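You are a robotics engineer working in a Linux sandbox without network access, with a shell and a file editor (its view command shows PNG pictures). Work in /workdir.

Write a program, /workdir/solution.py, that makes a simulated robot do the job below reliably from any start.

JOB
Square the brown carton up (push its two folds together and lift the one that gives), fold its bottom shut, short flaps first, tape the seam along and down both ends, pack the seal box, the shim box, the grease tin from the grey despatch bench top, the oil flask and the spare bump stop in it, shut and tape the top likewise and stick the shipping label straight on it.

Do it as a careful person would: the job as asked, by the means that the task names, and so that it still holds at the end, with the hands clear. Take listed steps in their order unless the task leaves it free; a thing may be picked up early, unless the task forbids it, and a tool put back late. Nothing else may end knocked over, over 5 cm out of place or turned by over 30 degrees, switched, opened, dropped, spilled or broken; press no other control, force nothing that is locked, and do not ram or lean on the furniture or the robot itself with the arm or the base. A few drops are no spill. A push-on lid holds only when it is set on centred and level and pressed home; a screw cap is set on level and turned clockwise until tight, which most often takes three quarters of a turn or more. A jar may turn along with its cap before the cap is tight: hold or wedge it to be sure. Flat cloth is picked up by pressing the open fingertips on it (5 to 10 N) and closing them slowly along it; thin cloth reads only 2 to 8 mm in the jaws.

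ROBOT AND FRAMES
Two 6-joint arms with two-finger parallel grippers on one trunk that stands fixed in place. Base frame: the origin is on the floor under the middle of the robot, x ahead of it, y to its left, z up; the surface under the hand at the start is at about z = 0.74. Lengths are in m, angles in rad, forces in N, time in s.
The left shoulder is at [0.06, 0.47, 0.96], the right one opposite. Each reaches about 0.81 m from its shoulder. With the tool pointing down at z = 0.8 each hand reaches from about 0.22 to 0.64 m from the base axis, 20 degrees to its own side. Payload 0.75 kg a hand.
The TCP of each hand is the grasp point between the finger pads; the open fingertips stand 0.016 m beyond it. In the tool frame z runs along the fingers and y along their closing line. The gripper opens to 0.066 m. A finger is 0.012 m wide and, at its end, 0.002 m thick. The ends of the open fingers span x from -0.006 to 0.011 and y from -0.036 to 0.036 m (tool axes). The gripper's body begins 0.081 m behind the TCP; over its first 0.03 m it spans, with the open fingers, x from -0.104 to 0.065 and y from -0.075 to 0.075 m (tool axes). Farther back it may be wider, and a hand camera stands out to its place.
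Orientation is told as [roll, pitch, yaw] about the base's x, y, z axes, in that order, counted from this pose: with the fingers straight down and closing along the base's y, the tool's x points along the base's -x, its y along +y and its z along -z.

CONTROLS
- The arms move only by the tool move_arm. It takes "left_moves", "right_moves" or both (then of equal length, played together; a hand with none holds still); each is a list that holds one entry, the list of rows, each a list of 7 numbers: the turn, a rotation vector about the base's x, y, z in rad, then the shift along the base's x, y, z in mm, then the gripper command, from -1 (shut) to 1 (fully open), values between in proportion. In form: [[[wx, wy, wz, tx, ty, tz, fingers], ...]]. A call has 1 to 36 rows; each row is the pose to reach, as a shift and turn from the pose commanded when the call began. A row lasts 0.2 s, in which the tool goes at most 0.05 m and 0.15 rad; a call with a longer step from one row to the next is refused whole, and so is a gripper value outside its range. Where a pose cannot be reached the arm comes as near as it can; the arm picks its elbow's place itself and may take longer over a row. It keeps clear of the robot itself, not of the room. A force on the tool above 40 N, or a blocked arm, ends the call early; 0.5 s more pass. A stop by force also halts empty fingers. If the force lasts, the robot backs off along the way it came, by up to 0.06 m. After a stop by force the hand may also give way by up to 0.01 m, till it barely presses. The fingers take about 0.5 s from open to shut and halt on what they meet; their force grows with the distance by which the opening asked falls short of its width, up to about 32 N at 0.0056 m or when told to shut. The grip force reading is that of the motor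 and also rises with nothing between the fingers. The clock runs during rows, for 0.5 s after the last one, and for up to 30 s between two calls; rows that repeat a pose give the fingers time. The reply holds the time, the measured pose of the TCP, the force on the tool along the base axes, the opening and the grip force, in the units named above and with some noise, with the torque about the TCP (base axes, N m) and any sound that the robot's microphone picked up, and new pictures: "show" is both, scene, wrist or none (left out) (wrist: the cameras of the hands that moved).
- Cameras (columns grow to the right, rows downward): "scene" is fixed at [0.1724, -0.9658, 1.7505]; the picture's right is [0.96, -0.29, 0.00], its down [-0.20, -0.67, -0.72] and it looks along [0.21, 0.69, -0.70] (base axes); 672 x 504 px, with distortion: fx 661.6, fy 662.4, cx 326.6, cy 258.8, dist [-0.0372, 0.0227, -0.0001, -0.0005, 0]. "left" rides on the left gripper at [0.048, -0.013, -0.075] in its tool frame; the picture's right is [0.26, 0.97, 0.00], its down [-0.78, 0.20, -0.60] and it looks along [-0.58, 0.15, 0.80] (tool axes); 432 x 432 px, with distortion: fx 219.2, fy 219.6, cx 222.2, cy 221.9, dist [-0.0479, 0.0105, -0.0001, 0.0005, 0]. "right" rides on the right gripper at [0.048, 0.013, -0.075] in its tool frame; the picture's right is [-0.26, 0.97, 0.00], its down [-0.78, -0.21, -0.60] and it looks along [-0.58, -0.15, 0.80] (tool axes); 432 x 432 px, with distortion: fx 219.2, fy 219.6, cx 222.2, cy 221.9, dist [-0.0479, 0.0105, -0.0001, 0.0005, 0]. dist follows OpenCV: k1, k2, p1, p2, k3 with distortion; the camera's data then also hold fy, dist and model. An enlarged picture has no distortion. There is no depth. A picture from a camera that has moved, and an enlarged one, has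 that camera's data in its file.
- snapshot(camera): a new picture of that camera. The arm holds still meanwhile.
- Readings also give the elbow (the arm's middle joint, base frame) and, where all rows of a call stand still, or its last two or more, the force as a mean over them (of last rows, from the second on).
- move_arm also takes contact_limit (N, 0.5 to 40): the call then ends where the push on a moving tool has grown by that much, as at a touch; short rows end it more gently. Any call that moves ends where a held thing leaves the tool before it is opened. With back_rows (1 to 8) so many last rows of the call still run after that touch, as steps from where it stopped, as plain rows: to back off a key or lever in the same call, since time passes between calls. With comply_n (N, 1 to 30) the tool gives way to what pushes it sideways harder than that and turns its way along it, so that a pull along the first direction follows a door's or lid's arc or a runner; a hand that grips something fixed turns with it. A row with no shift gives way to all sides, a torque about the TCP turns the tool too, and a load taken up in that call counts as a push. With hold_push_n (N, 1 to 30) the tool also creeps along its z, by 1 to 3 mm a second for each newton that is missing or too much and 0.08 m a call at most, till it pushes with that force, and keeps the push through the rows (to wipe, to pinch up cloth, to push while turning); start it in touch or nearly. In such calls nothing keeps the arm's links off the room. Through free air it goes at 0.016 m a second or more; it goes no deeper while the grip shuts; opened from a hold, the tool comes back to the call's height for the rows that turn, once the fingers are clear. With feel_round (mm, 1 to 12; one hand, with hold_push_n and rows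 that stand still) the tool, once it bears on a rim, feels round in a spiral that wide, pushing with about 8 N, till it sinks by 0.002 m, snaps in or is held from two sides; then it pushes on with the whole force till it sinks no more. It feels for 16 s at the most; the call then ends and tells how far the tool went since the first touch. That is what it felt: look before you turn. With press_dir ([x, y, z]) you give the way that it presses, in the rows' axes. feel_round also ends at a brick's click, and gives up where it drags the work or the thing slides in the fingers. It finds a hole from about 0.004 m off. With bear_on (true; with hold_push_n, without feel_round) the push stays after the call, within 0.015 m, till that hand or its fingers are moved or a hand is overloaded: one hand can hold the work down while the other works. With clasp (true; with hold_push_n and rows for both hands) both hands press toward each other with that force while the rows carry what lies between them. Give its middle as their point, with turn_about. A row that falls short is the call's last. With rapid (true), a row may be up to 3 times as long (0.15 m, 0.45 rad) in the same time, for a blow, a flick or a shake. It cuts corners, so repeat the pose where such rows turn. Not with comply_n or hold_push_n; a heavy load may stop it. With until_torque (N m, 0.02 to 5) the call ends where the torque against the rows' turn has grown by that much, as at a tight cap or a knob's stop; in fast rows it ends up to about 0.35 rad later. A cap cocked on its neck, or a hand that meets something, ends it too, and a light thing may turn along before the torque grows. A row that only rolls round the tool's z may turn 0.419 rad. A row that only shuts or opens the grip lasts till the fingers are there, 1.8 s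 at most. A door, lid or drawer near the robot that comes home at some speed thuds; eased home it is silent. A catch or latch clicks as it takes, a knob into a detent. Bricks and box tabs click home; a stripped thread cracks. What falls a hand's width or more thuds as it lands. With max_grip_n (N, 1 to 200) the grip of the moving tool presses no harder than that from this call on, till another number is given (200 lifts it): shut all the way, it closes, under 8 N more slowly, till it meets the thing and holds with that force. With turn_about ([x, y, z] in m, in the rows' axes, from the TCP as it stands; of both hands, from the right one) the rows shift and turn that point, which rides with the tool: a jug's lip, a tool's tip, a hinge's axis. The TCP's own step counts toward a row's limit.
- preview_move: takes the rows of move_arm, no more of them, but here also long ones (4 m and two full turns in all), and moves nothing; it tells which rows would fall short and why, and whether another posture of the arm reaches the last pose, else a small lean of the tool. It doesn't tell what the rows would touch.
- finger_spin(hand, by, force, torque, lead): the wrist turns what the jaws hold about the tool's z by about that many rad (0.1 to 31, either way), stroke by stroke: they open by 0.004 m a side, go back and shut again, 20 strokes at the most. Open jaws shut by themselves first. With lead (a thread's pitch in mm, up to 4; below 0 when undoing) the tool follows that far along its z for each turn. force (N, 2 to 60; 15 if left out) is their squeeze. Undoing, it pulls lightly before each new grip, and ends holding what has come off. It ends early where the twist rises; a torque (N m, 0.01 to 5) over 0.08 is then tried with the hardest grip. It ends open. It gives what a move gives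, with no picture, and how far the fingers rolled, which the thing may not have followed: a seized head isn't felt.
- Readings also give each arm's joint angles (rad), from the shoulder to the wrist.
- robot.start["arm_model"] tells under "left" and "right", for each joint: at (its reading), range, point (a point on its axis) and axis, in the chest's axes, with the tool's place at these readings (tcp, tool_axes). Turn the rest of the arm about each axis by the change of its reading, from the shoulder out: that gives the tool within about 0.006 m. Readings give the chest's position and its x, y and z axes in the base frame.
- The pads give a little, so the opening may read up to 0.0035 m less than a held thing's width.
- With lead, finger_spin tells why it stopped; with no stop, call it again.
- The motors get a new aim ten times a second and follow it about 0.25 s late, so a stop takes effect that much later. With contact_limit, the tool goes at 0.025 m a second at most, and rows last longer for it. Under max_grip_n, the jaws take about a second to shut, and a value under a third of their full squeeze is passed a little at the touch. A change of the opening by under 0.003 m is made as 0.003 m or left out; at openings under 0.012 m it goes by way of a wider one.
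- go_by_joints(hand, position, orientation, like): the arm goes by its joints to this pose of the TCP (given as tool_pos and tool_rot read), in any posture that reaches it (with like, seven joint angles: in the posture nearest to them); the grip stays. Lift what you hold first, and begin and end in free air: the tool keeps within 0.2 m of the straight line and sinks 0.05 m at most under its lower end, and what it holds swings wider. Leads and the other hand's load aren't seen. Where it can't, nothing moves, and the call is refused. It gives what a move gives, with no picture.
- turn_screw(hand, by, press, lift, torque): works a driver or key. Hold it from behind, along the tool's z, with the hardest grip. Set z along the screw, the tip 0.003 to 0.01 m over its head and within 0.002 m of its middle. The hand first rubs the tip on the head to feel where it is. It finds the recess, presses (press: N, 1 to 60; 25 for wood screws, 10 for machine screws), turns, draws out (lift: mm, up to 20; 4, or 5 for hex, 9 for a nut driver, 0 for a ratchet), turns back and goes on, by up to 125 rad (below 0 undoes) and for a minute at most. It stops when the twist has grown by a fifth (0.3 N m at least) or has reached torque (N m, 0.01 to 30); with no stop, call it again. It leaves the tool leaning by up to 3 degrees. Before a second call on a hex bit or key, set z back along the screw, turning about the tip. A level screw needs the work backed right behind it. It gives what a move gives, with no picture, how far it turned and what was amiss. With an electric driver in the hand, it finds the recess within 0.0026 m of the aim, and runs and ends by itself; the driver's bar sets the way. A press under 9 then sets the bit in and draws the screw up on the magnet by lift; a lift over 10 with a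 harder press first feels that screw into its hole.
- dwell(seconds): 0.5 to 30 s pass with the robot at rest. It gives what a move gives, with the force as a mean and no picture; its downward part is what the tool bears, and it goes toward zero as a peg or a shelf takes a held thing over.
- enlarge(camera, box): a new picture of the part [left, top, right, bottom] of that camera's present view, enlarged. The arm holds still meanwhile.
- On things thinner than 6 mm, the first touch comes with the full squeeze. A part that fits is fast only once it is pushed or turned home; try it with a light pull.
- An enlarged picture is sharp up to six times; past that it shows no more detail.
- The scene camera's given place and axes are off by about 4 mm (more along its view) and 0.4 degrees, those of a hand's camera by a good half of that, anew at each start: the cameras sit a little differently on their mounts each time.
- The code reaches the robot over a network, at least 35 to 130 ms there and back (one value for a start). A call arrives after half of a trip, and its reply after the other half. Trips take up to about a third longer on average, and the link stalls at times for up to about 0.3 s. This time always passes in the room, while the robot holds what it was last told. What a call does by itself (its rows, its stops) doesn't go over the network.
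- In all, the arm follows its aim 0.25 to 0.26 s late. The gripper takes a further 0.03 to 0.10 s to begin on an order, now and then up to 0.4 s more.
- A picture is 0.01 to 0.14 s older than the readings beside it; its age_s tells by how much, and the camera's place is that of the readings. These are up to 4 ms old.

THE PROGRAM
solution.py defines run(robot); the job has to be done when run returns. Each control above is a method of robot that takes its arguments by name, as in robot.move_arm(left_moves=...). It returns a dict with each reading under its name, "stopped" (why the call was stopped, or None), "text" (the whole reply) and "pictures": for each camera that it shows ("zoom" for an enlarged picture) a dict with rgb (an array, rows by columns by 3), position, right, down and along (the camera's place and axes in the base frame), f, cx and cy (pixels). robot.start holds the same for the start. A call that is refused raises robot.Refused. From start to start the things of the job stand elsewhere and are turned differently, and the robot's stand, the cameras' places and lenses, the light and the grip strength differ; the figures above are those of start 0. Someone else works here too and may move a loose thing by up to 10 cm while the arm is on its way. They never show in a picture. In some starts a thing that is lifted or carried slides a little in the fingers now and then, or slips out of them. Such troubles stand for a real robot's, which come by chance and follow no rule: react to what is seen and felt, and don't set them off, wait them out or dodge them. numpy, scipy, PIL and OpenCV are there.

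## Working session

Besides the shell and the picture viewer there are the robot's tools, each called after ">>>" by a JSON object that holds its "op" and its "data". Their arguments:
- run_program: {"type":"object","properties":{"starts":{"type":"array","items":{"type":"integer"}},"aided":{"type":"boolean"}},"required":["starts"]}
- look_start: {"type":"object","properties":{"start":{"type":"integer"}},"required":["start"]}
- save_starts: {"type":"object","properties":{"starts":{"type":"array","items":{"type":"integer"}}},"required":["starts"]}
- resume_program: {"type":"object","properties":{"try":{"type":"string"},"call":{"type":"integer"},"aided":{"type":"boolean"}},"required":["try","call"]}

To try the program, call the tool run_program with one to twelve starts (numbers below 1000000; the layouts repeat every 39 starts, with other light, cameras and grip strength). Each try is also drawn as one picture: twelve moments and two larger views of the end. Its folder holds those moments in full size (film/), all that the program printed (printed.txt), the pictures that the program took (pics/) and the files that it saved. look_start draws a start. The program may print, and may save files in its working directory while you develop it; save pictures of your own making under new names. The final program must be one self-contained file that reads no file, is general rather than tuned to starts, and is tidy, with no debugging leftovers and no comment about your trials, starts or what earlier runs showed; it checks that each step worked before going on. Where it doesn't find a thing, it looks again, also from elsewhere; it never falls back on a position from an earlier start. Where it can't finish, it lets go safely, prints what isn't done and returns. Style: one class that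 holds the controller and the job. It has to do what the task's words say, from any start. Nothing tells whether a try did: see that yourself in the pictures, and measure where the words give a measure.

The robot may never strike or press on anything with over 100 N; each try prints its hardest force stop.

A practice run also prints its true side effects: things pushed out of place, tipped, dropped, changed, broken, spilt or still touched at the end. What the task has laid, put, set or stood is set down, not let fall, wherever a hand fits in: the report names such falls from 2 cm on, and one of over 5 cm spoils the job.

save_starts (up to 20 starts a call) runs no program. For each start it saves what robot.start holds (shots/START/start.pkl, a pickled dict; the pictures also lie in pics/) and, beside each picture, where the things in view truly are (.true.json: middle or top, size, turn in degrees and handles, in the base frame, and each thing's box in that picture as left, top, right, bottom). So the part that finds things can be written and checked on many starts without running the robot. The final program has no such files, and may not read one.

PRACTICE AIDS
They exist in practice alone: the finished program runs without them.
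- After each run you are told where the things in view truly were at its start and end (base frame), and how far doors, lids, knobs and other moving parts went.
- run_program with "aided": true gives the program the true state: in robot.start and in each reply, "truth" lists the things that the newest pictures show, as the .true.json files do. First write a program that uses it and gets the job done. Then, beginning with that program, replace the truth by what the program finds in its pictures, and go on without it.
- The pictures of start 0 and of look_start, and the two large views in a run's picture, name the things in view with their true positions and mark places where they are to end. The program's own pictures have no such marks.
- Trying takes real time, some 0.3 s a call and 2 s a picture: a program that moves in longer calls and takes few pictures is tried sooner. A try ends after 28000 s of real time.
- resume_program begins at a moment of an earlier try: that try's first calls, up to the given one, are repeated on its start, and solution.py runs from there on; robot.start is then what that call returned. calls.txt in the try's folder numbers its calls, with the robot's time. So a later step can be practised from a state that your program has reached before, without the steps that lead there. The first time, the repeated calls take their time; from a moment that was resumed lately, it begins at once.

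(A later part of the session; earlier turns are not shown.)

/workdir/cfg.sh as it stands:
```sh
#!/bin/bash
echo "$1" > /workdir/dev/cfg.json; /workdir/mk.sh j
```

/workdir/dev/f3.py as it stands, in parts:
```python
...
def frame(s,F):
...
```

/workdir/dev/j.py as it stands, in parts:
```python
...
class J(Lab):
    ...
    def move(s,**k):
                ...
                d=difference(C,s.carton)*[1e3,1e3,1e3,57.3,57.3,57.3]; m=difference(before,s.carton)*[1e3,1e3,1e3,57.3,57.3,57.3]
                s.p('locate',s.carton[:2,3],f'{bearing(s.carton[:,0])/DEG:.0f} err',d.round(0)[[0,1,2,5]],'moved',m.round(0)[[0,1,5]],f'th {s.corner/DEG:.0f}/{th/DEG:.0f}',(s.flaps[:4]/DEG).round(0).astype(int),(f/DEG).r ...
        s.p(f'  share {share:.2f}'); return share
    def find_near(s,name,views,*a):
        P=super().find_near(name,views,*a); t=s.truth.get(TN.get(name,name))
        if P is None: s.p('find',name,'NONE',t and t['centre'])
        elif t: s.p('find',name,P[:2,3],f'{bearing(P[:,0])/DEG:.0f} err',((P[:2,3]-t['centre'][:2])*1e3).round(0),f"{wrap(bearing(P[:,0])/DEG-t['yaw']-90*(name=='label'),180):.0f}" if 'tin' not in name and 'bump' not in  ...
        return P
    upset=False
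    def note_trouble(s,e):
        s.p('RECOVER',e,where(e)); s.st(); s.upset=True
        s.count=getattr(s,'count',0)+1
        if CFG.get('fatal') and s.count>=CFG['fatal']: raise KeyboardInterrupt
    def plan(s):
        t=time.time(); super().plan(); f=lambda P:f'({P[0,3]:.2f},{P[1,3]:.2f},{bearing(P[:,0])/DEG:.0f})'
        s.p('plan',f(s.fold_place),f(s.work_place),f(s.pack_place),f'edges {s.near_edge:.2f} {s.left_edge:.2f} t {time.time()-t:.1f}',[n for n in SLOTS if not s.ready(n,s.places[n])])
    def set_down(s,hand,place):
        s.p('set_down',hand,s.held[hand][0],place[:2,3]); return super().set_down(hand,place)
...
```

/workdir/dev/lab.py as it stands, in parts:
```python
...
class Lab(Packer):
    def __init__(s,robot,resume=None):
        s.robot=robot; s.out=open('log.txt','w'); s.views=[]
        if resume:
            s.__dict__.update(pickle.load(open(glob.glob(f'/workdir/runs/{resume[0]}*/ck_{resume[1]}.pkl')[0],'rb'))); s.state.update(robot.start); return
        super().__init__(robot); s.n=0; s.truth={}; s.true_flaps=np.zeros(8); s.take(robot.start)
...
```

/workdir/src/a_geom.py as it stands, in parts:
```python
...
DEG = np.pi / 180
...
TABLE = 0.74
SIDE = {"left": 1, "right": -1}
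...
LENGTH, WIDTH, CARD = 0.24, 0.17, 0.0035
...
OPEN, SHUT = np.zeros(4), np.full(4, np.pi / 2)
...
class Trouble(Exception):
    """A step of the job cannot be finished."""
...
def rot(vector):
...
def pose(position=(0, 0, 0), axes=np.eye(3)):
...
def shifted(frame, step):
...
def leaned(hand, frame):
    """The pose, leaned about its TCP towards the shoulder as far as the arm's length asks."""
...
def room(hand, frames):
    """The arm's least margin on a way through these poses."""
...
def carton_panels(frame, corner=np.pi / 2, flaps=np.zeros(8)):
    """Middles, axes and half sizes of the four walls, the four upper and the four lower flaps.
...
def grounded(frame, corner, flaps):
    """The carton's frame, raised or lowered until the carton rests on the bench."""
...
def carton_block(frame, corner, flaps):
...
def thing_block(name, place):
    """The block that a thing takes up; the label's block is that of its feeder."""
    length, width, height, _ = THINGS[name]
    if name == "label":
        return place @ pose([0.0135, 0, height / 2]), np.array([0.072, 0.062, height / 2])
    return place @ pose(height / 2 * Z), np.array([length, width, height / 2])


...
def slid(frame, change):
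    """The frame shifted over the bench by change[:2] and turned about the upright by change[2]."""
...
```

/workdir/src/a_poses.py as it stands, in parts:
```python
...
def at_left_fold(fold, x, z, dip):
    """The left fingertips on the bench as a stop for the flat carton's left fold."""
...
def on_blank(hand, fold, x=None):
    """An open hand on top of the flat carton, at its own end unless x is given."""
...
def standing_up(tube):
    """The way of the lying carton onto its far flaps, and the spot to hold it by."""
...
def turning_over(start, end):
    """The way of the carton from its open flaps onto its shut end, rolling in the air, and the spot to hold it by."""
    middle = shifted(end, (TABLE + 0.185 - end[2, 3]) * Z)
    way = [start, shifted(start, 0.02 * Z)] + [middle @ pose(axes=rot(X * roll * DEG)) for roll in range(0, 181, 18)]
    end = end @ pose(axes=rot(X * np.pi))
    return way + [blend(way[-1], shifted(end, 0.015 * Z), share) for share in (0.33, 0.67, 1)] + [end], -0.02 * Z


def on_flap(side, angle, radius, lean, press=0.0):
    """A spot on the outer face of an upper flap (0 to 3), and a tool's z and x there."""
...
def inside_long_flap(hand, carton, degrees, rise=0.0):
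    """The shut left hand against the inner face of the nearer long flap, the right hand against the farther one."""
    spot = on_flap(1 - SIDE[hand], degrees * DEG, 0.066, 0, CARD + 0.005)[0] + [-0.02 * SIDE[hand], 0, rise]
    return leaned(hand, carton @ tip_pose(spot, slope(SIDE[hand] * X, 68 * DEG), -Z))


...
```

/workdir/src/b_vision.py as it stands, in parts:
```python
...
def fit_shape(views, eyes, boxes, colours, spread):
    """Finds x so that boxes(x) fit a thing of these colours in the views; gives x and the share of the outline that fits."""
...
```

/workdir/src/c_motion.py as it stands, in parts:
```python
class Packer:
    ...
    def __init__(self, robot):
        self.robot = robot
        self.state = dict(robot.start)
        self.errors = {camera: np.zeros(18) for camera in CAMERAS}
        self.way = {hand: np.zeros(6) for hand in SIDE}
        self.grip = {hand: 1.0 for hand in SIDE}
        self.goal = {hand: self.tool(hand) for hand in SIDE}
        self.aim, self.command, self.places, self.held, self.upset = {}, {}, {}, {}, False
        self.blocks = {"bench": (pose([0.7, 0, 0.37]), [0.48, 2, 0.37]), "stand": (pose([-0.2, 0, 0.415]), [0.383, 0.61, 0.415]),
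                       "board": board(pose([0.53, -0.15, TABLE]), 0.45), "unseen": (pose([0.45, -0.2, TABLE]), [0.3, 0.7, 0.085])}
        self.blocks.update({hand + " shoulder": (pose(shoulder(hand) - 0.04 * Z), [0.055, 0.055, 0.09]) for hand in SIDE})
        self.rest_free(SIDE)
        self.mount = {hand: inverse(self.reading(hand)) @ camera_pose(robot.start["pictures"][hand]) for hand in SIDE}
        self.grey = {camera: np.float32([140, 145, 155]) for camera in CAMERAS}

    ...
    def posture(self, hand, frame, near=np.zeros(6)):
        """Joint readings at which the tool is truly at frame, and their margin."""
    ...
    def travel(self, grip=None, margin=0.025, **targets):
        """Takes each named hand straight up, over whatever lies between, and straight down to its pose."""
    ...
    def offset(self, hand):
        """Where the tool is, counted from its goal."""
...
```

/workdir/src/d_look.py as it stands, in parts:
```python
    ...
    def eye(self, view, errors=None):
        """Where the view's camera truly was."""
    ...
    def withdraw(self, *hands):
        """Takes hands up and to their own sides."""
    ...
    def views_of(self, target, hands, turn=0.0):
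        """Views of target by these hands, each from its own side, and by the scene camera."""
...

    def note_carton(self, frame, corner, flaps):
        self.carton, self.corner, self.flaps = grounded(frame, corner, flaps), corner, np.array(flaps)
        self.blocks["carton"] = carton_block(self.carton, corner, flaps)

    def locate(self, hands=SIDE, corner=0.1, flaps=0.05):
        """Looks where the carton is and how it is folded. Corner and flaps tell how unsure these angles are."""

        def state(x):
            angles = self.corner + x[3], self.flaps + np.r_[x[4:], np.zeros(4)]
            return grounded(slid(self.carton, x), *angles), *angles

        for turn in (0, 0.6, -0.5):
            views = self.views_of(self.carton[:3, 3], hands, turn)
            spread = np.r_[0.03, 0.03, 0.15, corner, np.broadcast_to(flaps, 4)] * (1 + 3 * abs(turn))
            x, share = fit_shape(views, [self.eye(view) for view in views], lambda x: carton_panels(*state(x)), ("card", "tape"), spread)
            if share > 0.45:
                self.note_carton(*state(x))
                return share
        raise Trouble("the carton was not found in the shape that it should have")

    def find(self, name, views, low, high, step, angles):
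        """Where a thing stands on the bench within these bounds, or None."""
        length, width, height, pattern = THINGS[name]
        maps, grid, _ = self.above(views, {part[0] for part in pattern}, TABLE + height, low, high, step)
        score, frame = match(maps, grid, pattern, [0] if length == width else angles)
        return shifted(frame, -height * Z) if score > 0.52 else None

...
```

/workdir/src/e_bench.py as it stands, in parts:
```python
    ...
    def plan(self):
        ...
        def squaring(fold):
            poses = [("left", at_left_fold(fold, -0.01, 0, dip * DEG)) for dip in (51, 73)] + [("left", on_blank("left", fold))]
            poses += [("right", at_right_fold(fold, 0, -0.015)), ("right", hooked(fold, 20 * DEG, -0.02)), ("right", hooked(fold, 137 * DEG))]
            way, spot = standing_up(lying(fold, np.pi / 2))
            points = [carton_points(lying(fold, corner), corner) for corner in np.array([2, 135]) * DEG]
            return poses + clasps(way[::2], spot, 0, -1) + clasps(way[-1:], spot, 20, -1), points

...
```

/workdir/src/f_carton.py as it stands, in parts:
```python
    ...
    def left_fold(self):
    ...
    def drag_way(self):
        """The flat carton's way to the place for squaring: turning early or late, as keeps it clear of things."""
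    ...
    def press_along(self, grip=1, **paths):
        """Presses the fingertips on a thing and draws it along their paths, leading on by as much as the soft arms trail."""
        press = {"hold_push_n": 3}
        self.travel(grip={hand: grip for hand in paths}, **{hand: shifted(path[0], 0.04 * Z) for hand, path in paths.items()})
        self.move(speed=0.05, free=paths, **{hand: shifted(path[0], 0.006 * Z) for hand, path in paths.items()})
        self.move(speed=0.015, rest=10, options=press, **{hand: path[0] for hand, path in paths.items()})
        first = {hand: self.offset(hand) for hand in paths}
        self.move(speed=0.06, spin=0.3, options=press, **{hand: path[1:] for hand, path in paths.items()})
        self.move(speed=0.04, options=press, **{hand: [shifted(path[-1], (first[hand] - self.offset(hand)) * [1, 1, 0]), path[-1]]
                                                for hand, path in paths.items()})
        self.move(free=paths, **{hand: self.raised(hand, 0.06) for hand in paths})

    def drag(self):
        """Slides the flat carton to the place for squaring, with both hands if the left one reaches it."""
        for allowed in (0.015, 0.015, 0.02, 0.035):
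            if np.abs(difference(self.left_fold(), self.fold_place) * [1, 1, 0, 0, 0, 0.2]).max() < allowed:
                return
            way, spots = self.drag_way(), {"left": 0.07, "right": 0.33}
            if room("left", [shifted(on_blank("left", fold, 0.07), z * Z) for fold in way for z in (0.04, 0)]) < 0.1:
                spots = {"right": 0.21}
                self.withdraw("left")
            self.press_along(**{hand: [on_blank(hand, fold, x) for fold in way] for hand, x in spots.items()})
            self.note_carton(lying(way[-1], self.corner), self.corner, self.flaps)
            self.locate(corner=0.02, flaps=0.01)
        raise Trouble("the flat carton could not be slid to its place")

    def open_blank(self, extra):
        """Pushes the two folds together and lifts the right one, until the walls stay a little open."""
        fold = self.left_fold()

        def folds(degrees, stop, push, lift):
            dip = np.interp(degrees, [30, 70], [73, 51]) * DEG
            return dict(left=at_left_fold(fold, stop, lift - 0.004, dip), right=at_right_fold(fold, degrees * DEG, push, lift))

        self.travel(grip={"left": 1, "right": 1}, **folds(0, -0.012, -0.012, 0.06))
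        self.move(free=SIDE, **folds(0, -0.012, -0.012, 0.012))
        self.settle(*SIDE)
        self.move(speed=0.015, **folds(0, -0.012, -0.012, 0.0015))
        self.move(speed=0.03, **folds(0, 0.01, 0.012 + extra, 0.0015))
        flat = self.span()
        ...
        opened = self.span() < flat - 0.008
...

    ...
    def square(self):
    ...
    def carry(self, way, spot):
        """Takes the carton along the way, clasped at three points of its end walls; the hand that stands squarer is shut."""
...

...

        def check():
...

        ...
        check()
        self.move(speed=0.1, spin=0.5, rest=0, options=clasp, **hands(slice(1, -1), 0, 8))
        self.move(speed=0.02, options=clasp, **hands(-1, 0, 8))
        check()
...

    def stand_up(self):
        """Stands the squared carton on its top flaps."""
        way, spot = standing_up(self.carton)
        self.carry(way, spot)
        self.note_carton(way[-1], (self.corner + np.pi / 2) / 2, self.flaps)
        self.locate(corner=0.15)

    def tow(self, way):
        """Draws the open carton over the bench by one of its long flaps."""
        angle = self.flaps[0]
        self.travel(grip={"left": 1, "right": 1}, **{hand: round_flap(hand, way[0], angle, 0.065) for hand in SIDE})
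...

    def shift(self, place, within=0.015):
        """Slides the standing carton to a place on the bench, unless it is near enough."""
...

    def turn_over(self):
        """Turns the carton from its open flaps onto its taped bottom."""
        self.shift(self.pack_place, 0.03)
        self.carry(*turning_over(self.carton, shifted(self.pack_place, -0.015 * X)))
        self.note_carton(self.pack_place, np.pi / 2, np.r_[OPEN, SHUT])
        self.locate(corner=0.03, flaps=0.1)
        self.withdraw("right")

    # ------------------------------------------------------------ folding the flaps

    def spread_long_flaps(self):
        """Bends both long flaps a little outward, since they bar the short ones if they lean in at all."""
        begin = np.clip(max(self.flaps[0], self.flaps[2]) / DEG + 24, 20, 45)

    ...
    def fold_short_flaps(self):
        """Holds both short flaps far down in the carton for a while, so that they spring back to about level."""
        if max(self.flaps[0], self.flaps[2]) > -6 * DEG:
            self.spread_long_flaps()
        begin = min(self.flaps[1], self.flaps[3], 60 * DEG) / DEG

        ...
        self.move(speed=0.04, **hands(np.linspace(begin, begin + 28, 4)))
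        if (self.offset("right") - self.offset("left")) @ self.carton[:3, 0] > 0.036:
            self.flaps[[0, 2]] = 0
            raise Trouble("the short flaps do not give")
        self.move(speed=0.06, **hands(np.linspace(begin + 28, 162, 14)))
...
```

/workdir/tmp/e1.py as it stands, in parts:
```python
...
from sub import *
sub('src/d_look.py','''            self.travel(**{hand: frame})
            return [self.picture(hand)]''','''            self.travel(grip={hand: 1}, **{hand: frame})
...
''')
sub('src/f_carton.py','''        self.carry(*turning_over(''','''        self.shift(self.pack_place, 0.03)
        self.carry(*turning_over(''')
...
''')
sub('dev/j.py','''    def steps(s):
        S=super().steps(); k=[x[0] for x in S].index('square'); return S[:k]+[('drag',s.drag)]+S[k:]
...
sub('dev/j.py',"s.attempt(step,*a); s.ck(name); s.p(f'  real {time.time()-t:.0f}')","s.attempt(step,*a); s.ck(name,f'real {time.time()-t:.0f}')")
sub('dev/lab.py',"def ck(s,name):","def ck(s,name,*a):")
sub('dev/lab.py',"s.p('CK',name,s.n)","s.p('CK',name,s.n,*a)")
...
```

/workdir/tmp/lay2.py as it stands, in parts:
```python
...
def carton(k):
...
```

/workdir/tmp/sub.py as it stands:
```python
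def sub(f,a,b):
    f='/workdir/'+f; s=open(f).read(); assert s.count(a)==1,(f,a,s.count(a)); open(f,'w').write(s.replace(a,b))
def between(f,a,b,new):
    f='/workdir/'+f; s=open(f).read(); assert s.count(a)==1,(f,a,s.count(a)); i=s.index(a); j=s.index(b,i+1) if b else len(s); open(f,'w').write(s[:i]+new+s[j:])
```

```bash
cd /workdir && cat > tmp/e.py <<'E'
import sys; sys.path.insert(0,'tmp')
from sub import *
sub('src/a_geom.py','''        return place @ pose([0.0135, 0, height / 2]), np.array([0.072, 0.062, height / 2])
    return place @ pose(height / 2 * Z), np.array([length, width, height / 2])''','''        return place @ pose(0.0135 * X), np.array([0.072, 0.062, height])
    return place, np.array([length, width, height])''')
sub('src/a_geom.py','''"""The block that a thing takes up; the label's block is that of its feeder."""''','''"""The block that a thing takes up, mirrored into the bench; the label's block is that of its feeder."""''')
sub('src/e_bench.py','for dip in (51, 73)]','for dip in (51, 66)]')
sub('src/f_carton.py','''        fold = self.left_fold()

        def folds(degrees, stop, push, lift):
            dip = np.interp(degrees, [30, 70], [73, 51]) * DEG
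''','''        fold = self.left_fold()
        steep = max(range(55, 74), key=lambda dip: dip - 1e3 * max(0.12 - self.posture("left", at_left_fold(fold, 0.01, 0, dip * DEG))[1], 0))

        def folds(degrees, stop, push, lift):
            dip = np.interp(degrees, [30, 70], [steep, 51]) * DEG
''')
sub('src/f_carton.py','''            way, spots = self.drag_way(), {"left": 0.07, "right": 0.33}
            if room("left", [shifted(on_blank("left", fold, 0.07), z * Z) for fold in way for z in (0.04, 0)]) < 0.1:
                spots = {"right": 0.21}
                self.withdraw("left")
            self.press_along(**{hand: [on_blank(hand, fold, x) for fold in way] for hand, x in spots.items()})
''','''            way = self.drag_way()
            paths = {hand: [on_blank(hand, fold) for fold in way] for hand in SIDE}
            if min(-frame[2, 2] for frame in paths["left"]) < np.sin(55 * DEG):
                paths = {"right": [on_blank("right", fold, 0.21) for fold in way]}
                self.withdraw("left")
            self.press_along(**paths)
''')
sub('src/f_carton.py','''        self.travel(grip={hand: grip for hand in paths}, **{hand: shifted(path[0], 0.04 * Z) for hand, path in paths.items()})''',
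'''        self.travel(grip=dict.fromkeys(paths, grip), **{hand: leaned(hand, shifted(path[0], 0.04 * Z)) for hand, path in paths.items()})''')
# spreading
sub('src/a_poses.py','''    spot = on_flap(1 - SIDE[hand], degrees * DEG, 0.066, 0, CARD + 0.005)[0] + [-0.02 * SIDE[hand], 0, rise]''',
'''    apart = np.interp(degrees, [5, 25], [0, 0.02])
    spot = on_flap(1 - SIDE[hand], degrees * DEG, 0.066, 0, CARD + 0.005)[0] + [-apart * SIDE[hand], 0, rise]''')
sub('src/f_carton.py','''        if max(self.flaps[0], self.flaps[2]) > -6 * DEG:
            self.spread_long_flaps()
''','''        if self.barred or max(self.flaps[0], self.flaps[2]) > (-6 if self.flaps[4] > 1 else 8) * DEG:
            self.spread_long_flaps()
''')
sub('src/f_carton.py','''        if (self.offset("right") - self.offset("left")) @ self.carton[:3, 0] > 0.036:
            self.flaps[[0, 2]] = 0
''','''        self.barred = (self.offset("right") - self.offset("left")) @ self.carton[:3, 0] > 0.036
        if self.barred:
''')
sub('src/c_motion.py','''        self.aim, self.command, self.places, self.held, self.upset = {}, {}, {}, {}, False
''','''        self.aim, self.command, self.places, self.held = {}, {}, {}, {}
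        self.upset = self.barred = False
''')
sub('dev/j.py','    upset=False\n','    upset=barred=False\n')
# postures
between('src/d_look.py','    def note_carton(','    def find(self','''    def note_carton(self, frame, corner, flaps):
        self.carton, self.corner, self.flaps = grounded(frame, corner, flaps), corner, np.array(flaps)
        self.blocks["carton"], self.tumbled = carton_block(self.carton, corner, flaps), []

    def locate(self, hands=SIDE, corner=0.1, flaps=0.05):
        """Looks where the carton is and how it is folded. Corner and flaps tell how unsure these angles are."""

        def fit(frame):
            def state(x):
                angles = self.corner + x[3], self.flaps + np.r_[x[4:], np.zeros(4)]
                return grounded(slid(frame, x), *angles), *angles

            x, share = fit_shape(views, [self.eye(view) for view in views], lambda x: carton_panels(*state(x)), ("card", "tape"), spread)
            return share, state(x)

        for turn in (0, 0.6, -0.5):
            views = self.views_of(self.carton[:3, 3], hands, turn)
            spread = np.r_[0.03, 0.03, 0.15, corner, np.broadcast_to(flaps, 4)] * (1 + 3 * abs(turn))
            share, found = max(map(fit, [self.carton, *self.tumbled]), key=lambda result: result[0])
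            if share > 0.45:
                self.note_carton(*found)
                return share
        raise Trouble("the carton was not found in the shape that it should have")

''')
sub('src/f_carton.py','''        check()
        self.move(speed=0.1, spin=0.5''','''        check()
        self.tumbled = [frame for frame in way[2:-2] + way[-1:] if np.abs(frame[2, :3]).max() > 0.999]
        self.blocks["carton"] = pose([*way[-1][:2, 3], TABLE]), np.array([0.17, 0.17, 0.27])
        self.move(speed=0.1, spin=0.5''')
between('src/f_carton.py','    def stand_up(self):','    def tow(','''    def stand_up(self):
        """Stands the squared carton on its top flaps."""
        if self.carton[2, 2] < 0.5:
            self.square()
            way, spot = standing_up(self.carton)
            self.carry(way, spot)
            self.note_carton(way[-1], (self.corner + np.pi / 2) / 2, self.flaps)
            self.locate(corner=0.15)

''')
between('src/f_carton.py','    def turn_over(self):','    # ------------------------------------------------------------ folding','''    def turn_over(self):
        """Turns the carton from its open flaps onto its taped bottom."""
        if self.carton[2, 2] > 0.5:
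            self.shift(self.pack_place, 0.03)
        if self.carton[2, 2] > -0.5:
            way, spot = turning_over(self.carton, shifted(self.pack_place, -0.005 * X))
            self.carry(way, spot)
            self.carton = way[-1]
        self.note_carton(self.carton @ pose(axes=rot(X * np.pi)), np.pi / 2, np.r_[OPEN, SHUT])
        self.locate(corner=0.03, flaps=0.1)
        self.withdraw("right")

''')
sub('src/a_poses.py','''    way = [start, shifted(start, 0.02 * Z)] + [middle @ pose(axes=rot(X * roll * DEG)) for roll in range(0, 181, 18)]
''','''    rolled = round(np.arctan2(start[2, 1], start[2, 2]) / (np.pi / 2)) * 90
    way = [start, shifted(start, 0.02 * Z)] + [middle @ pose(axes=rot(X * roll * DEG)) for roll in range(rolled, 181, 18)]
''')
E
python3 tmp/e.py; cd tmp; python3 t11.py 4 5 7 10 13 17 18 25 0
```

```text
4 (0.41,-0.08,-106) ta-23 m0.05 | (0.35,-0.10,-38) la9 m-0.02 | (0.35,-0.05,-83) 3s
5 (0.35,-0.02,-82) la-5 m0.13 | (0.35,-0.08,-38) st14 m0.10 | (0.35,-0.05,-83) 3s
7 (0.35,-0.02,-90) ta0 m0.25 | (0.35,-0.08,-38) st14 m0.10 | (0.35,-0.05,-83) la19 m0.14 3s
10 (0.37,-0.06,-98) ta-30 m0.17 | (0.33,-0.12,-46) st-4 m-0.02 | (0.33,-0.07,-75) la11 m0.06 4s
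13 (0.35,-0.02,-90) ta0 m0.25 | (0.35,-0.08,-38) st14 m0.10 | (0.35,-0.05,-83) 3s
17 (0.35,-0.02,-82) ta-1 m0.13 | (0.35,-0.08,-38) st14 m0.10 | (0.35,-0.05,-83) 3s
18 (0.37,-0.02,-98) st-9 m0.19 | (0.35,-0.08,-38) st14 m0.10 | (0.35,-0.05,-83) 3s
25 (0.44,0.04,-90) | (0.43,-0.06,-38) st58 m-0.03 | (0.44,0.01,-69) 2s
0 (0.37,0.04,-90) | (0.35,-0.08,-38) st14 m0.10 | (0.35,-0.05,-83) 2s
```

```bash
cd /workdir && cat > tmp/e.py <<'E'
import sys; sys.path.insert(0,'tmp')
from sub import *
sub('src/d_look.py','self.blocks["carton"], self.tumbled = carton_block(self.carton, corner, flaps), []','self.blocks["carton"], self.postures = carton_block(self.carton, corner, flaps), [self.carton]')
sub('src/d_look.py','[self.carton, *self.tumbled]','self.postures')
sub('src/f_carton.py','''        self.tumbled = [frame for frame in way[2:-2] + way[-1:] if np.abs(frame[2, :3]).max() > 0.999]
''','''        self.postures = list({round(frame[2, 2]): frame for frame in way if np.abs(frame[2, :3]).max() > 0.999}.values())
''')
between('src/f_carton.py','    def turn_over(self):','    # ------------------------------------------------------------ folding','''    def turn_over(self):
        """Turns the carton from its open flaps onto its taped bottom."""
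        if self.flaps[4] < 1:
            if self.carton[2, 2] > 0.5:
                self.shift(self.pack_place, 0.03)
            way, spot = turning_over(self.carton, shifted(self.pack_place, -0.005 * X))
            turned = self.carton[2, 2] < -0.5
            if not turned:
                self.carry(way, spot)
            self.note_carton((self.carton if turned else way[-1]) @ pose(axes=rot(X * np.pi)), np.pi / 2, np.r_[OPEN, SHUT])
        self.locate(corner=0.03, flaps=0.1)
        self.withdraw("right")

''')
sub('dev/lab.py','s.state.update(robot.start); return','s.state.update(robot.start); s.postures=[getattr(s,"carton",None)]; return')
E
python3 tmp/e.py; ./cfg.sh '{"fatal":5}'
```

```text
(no output)
```

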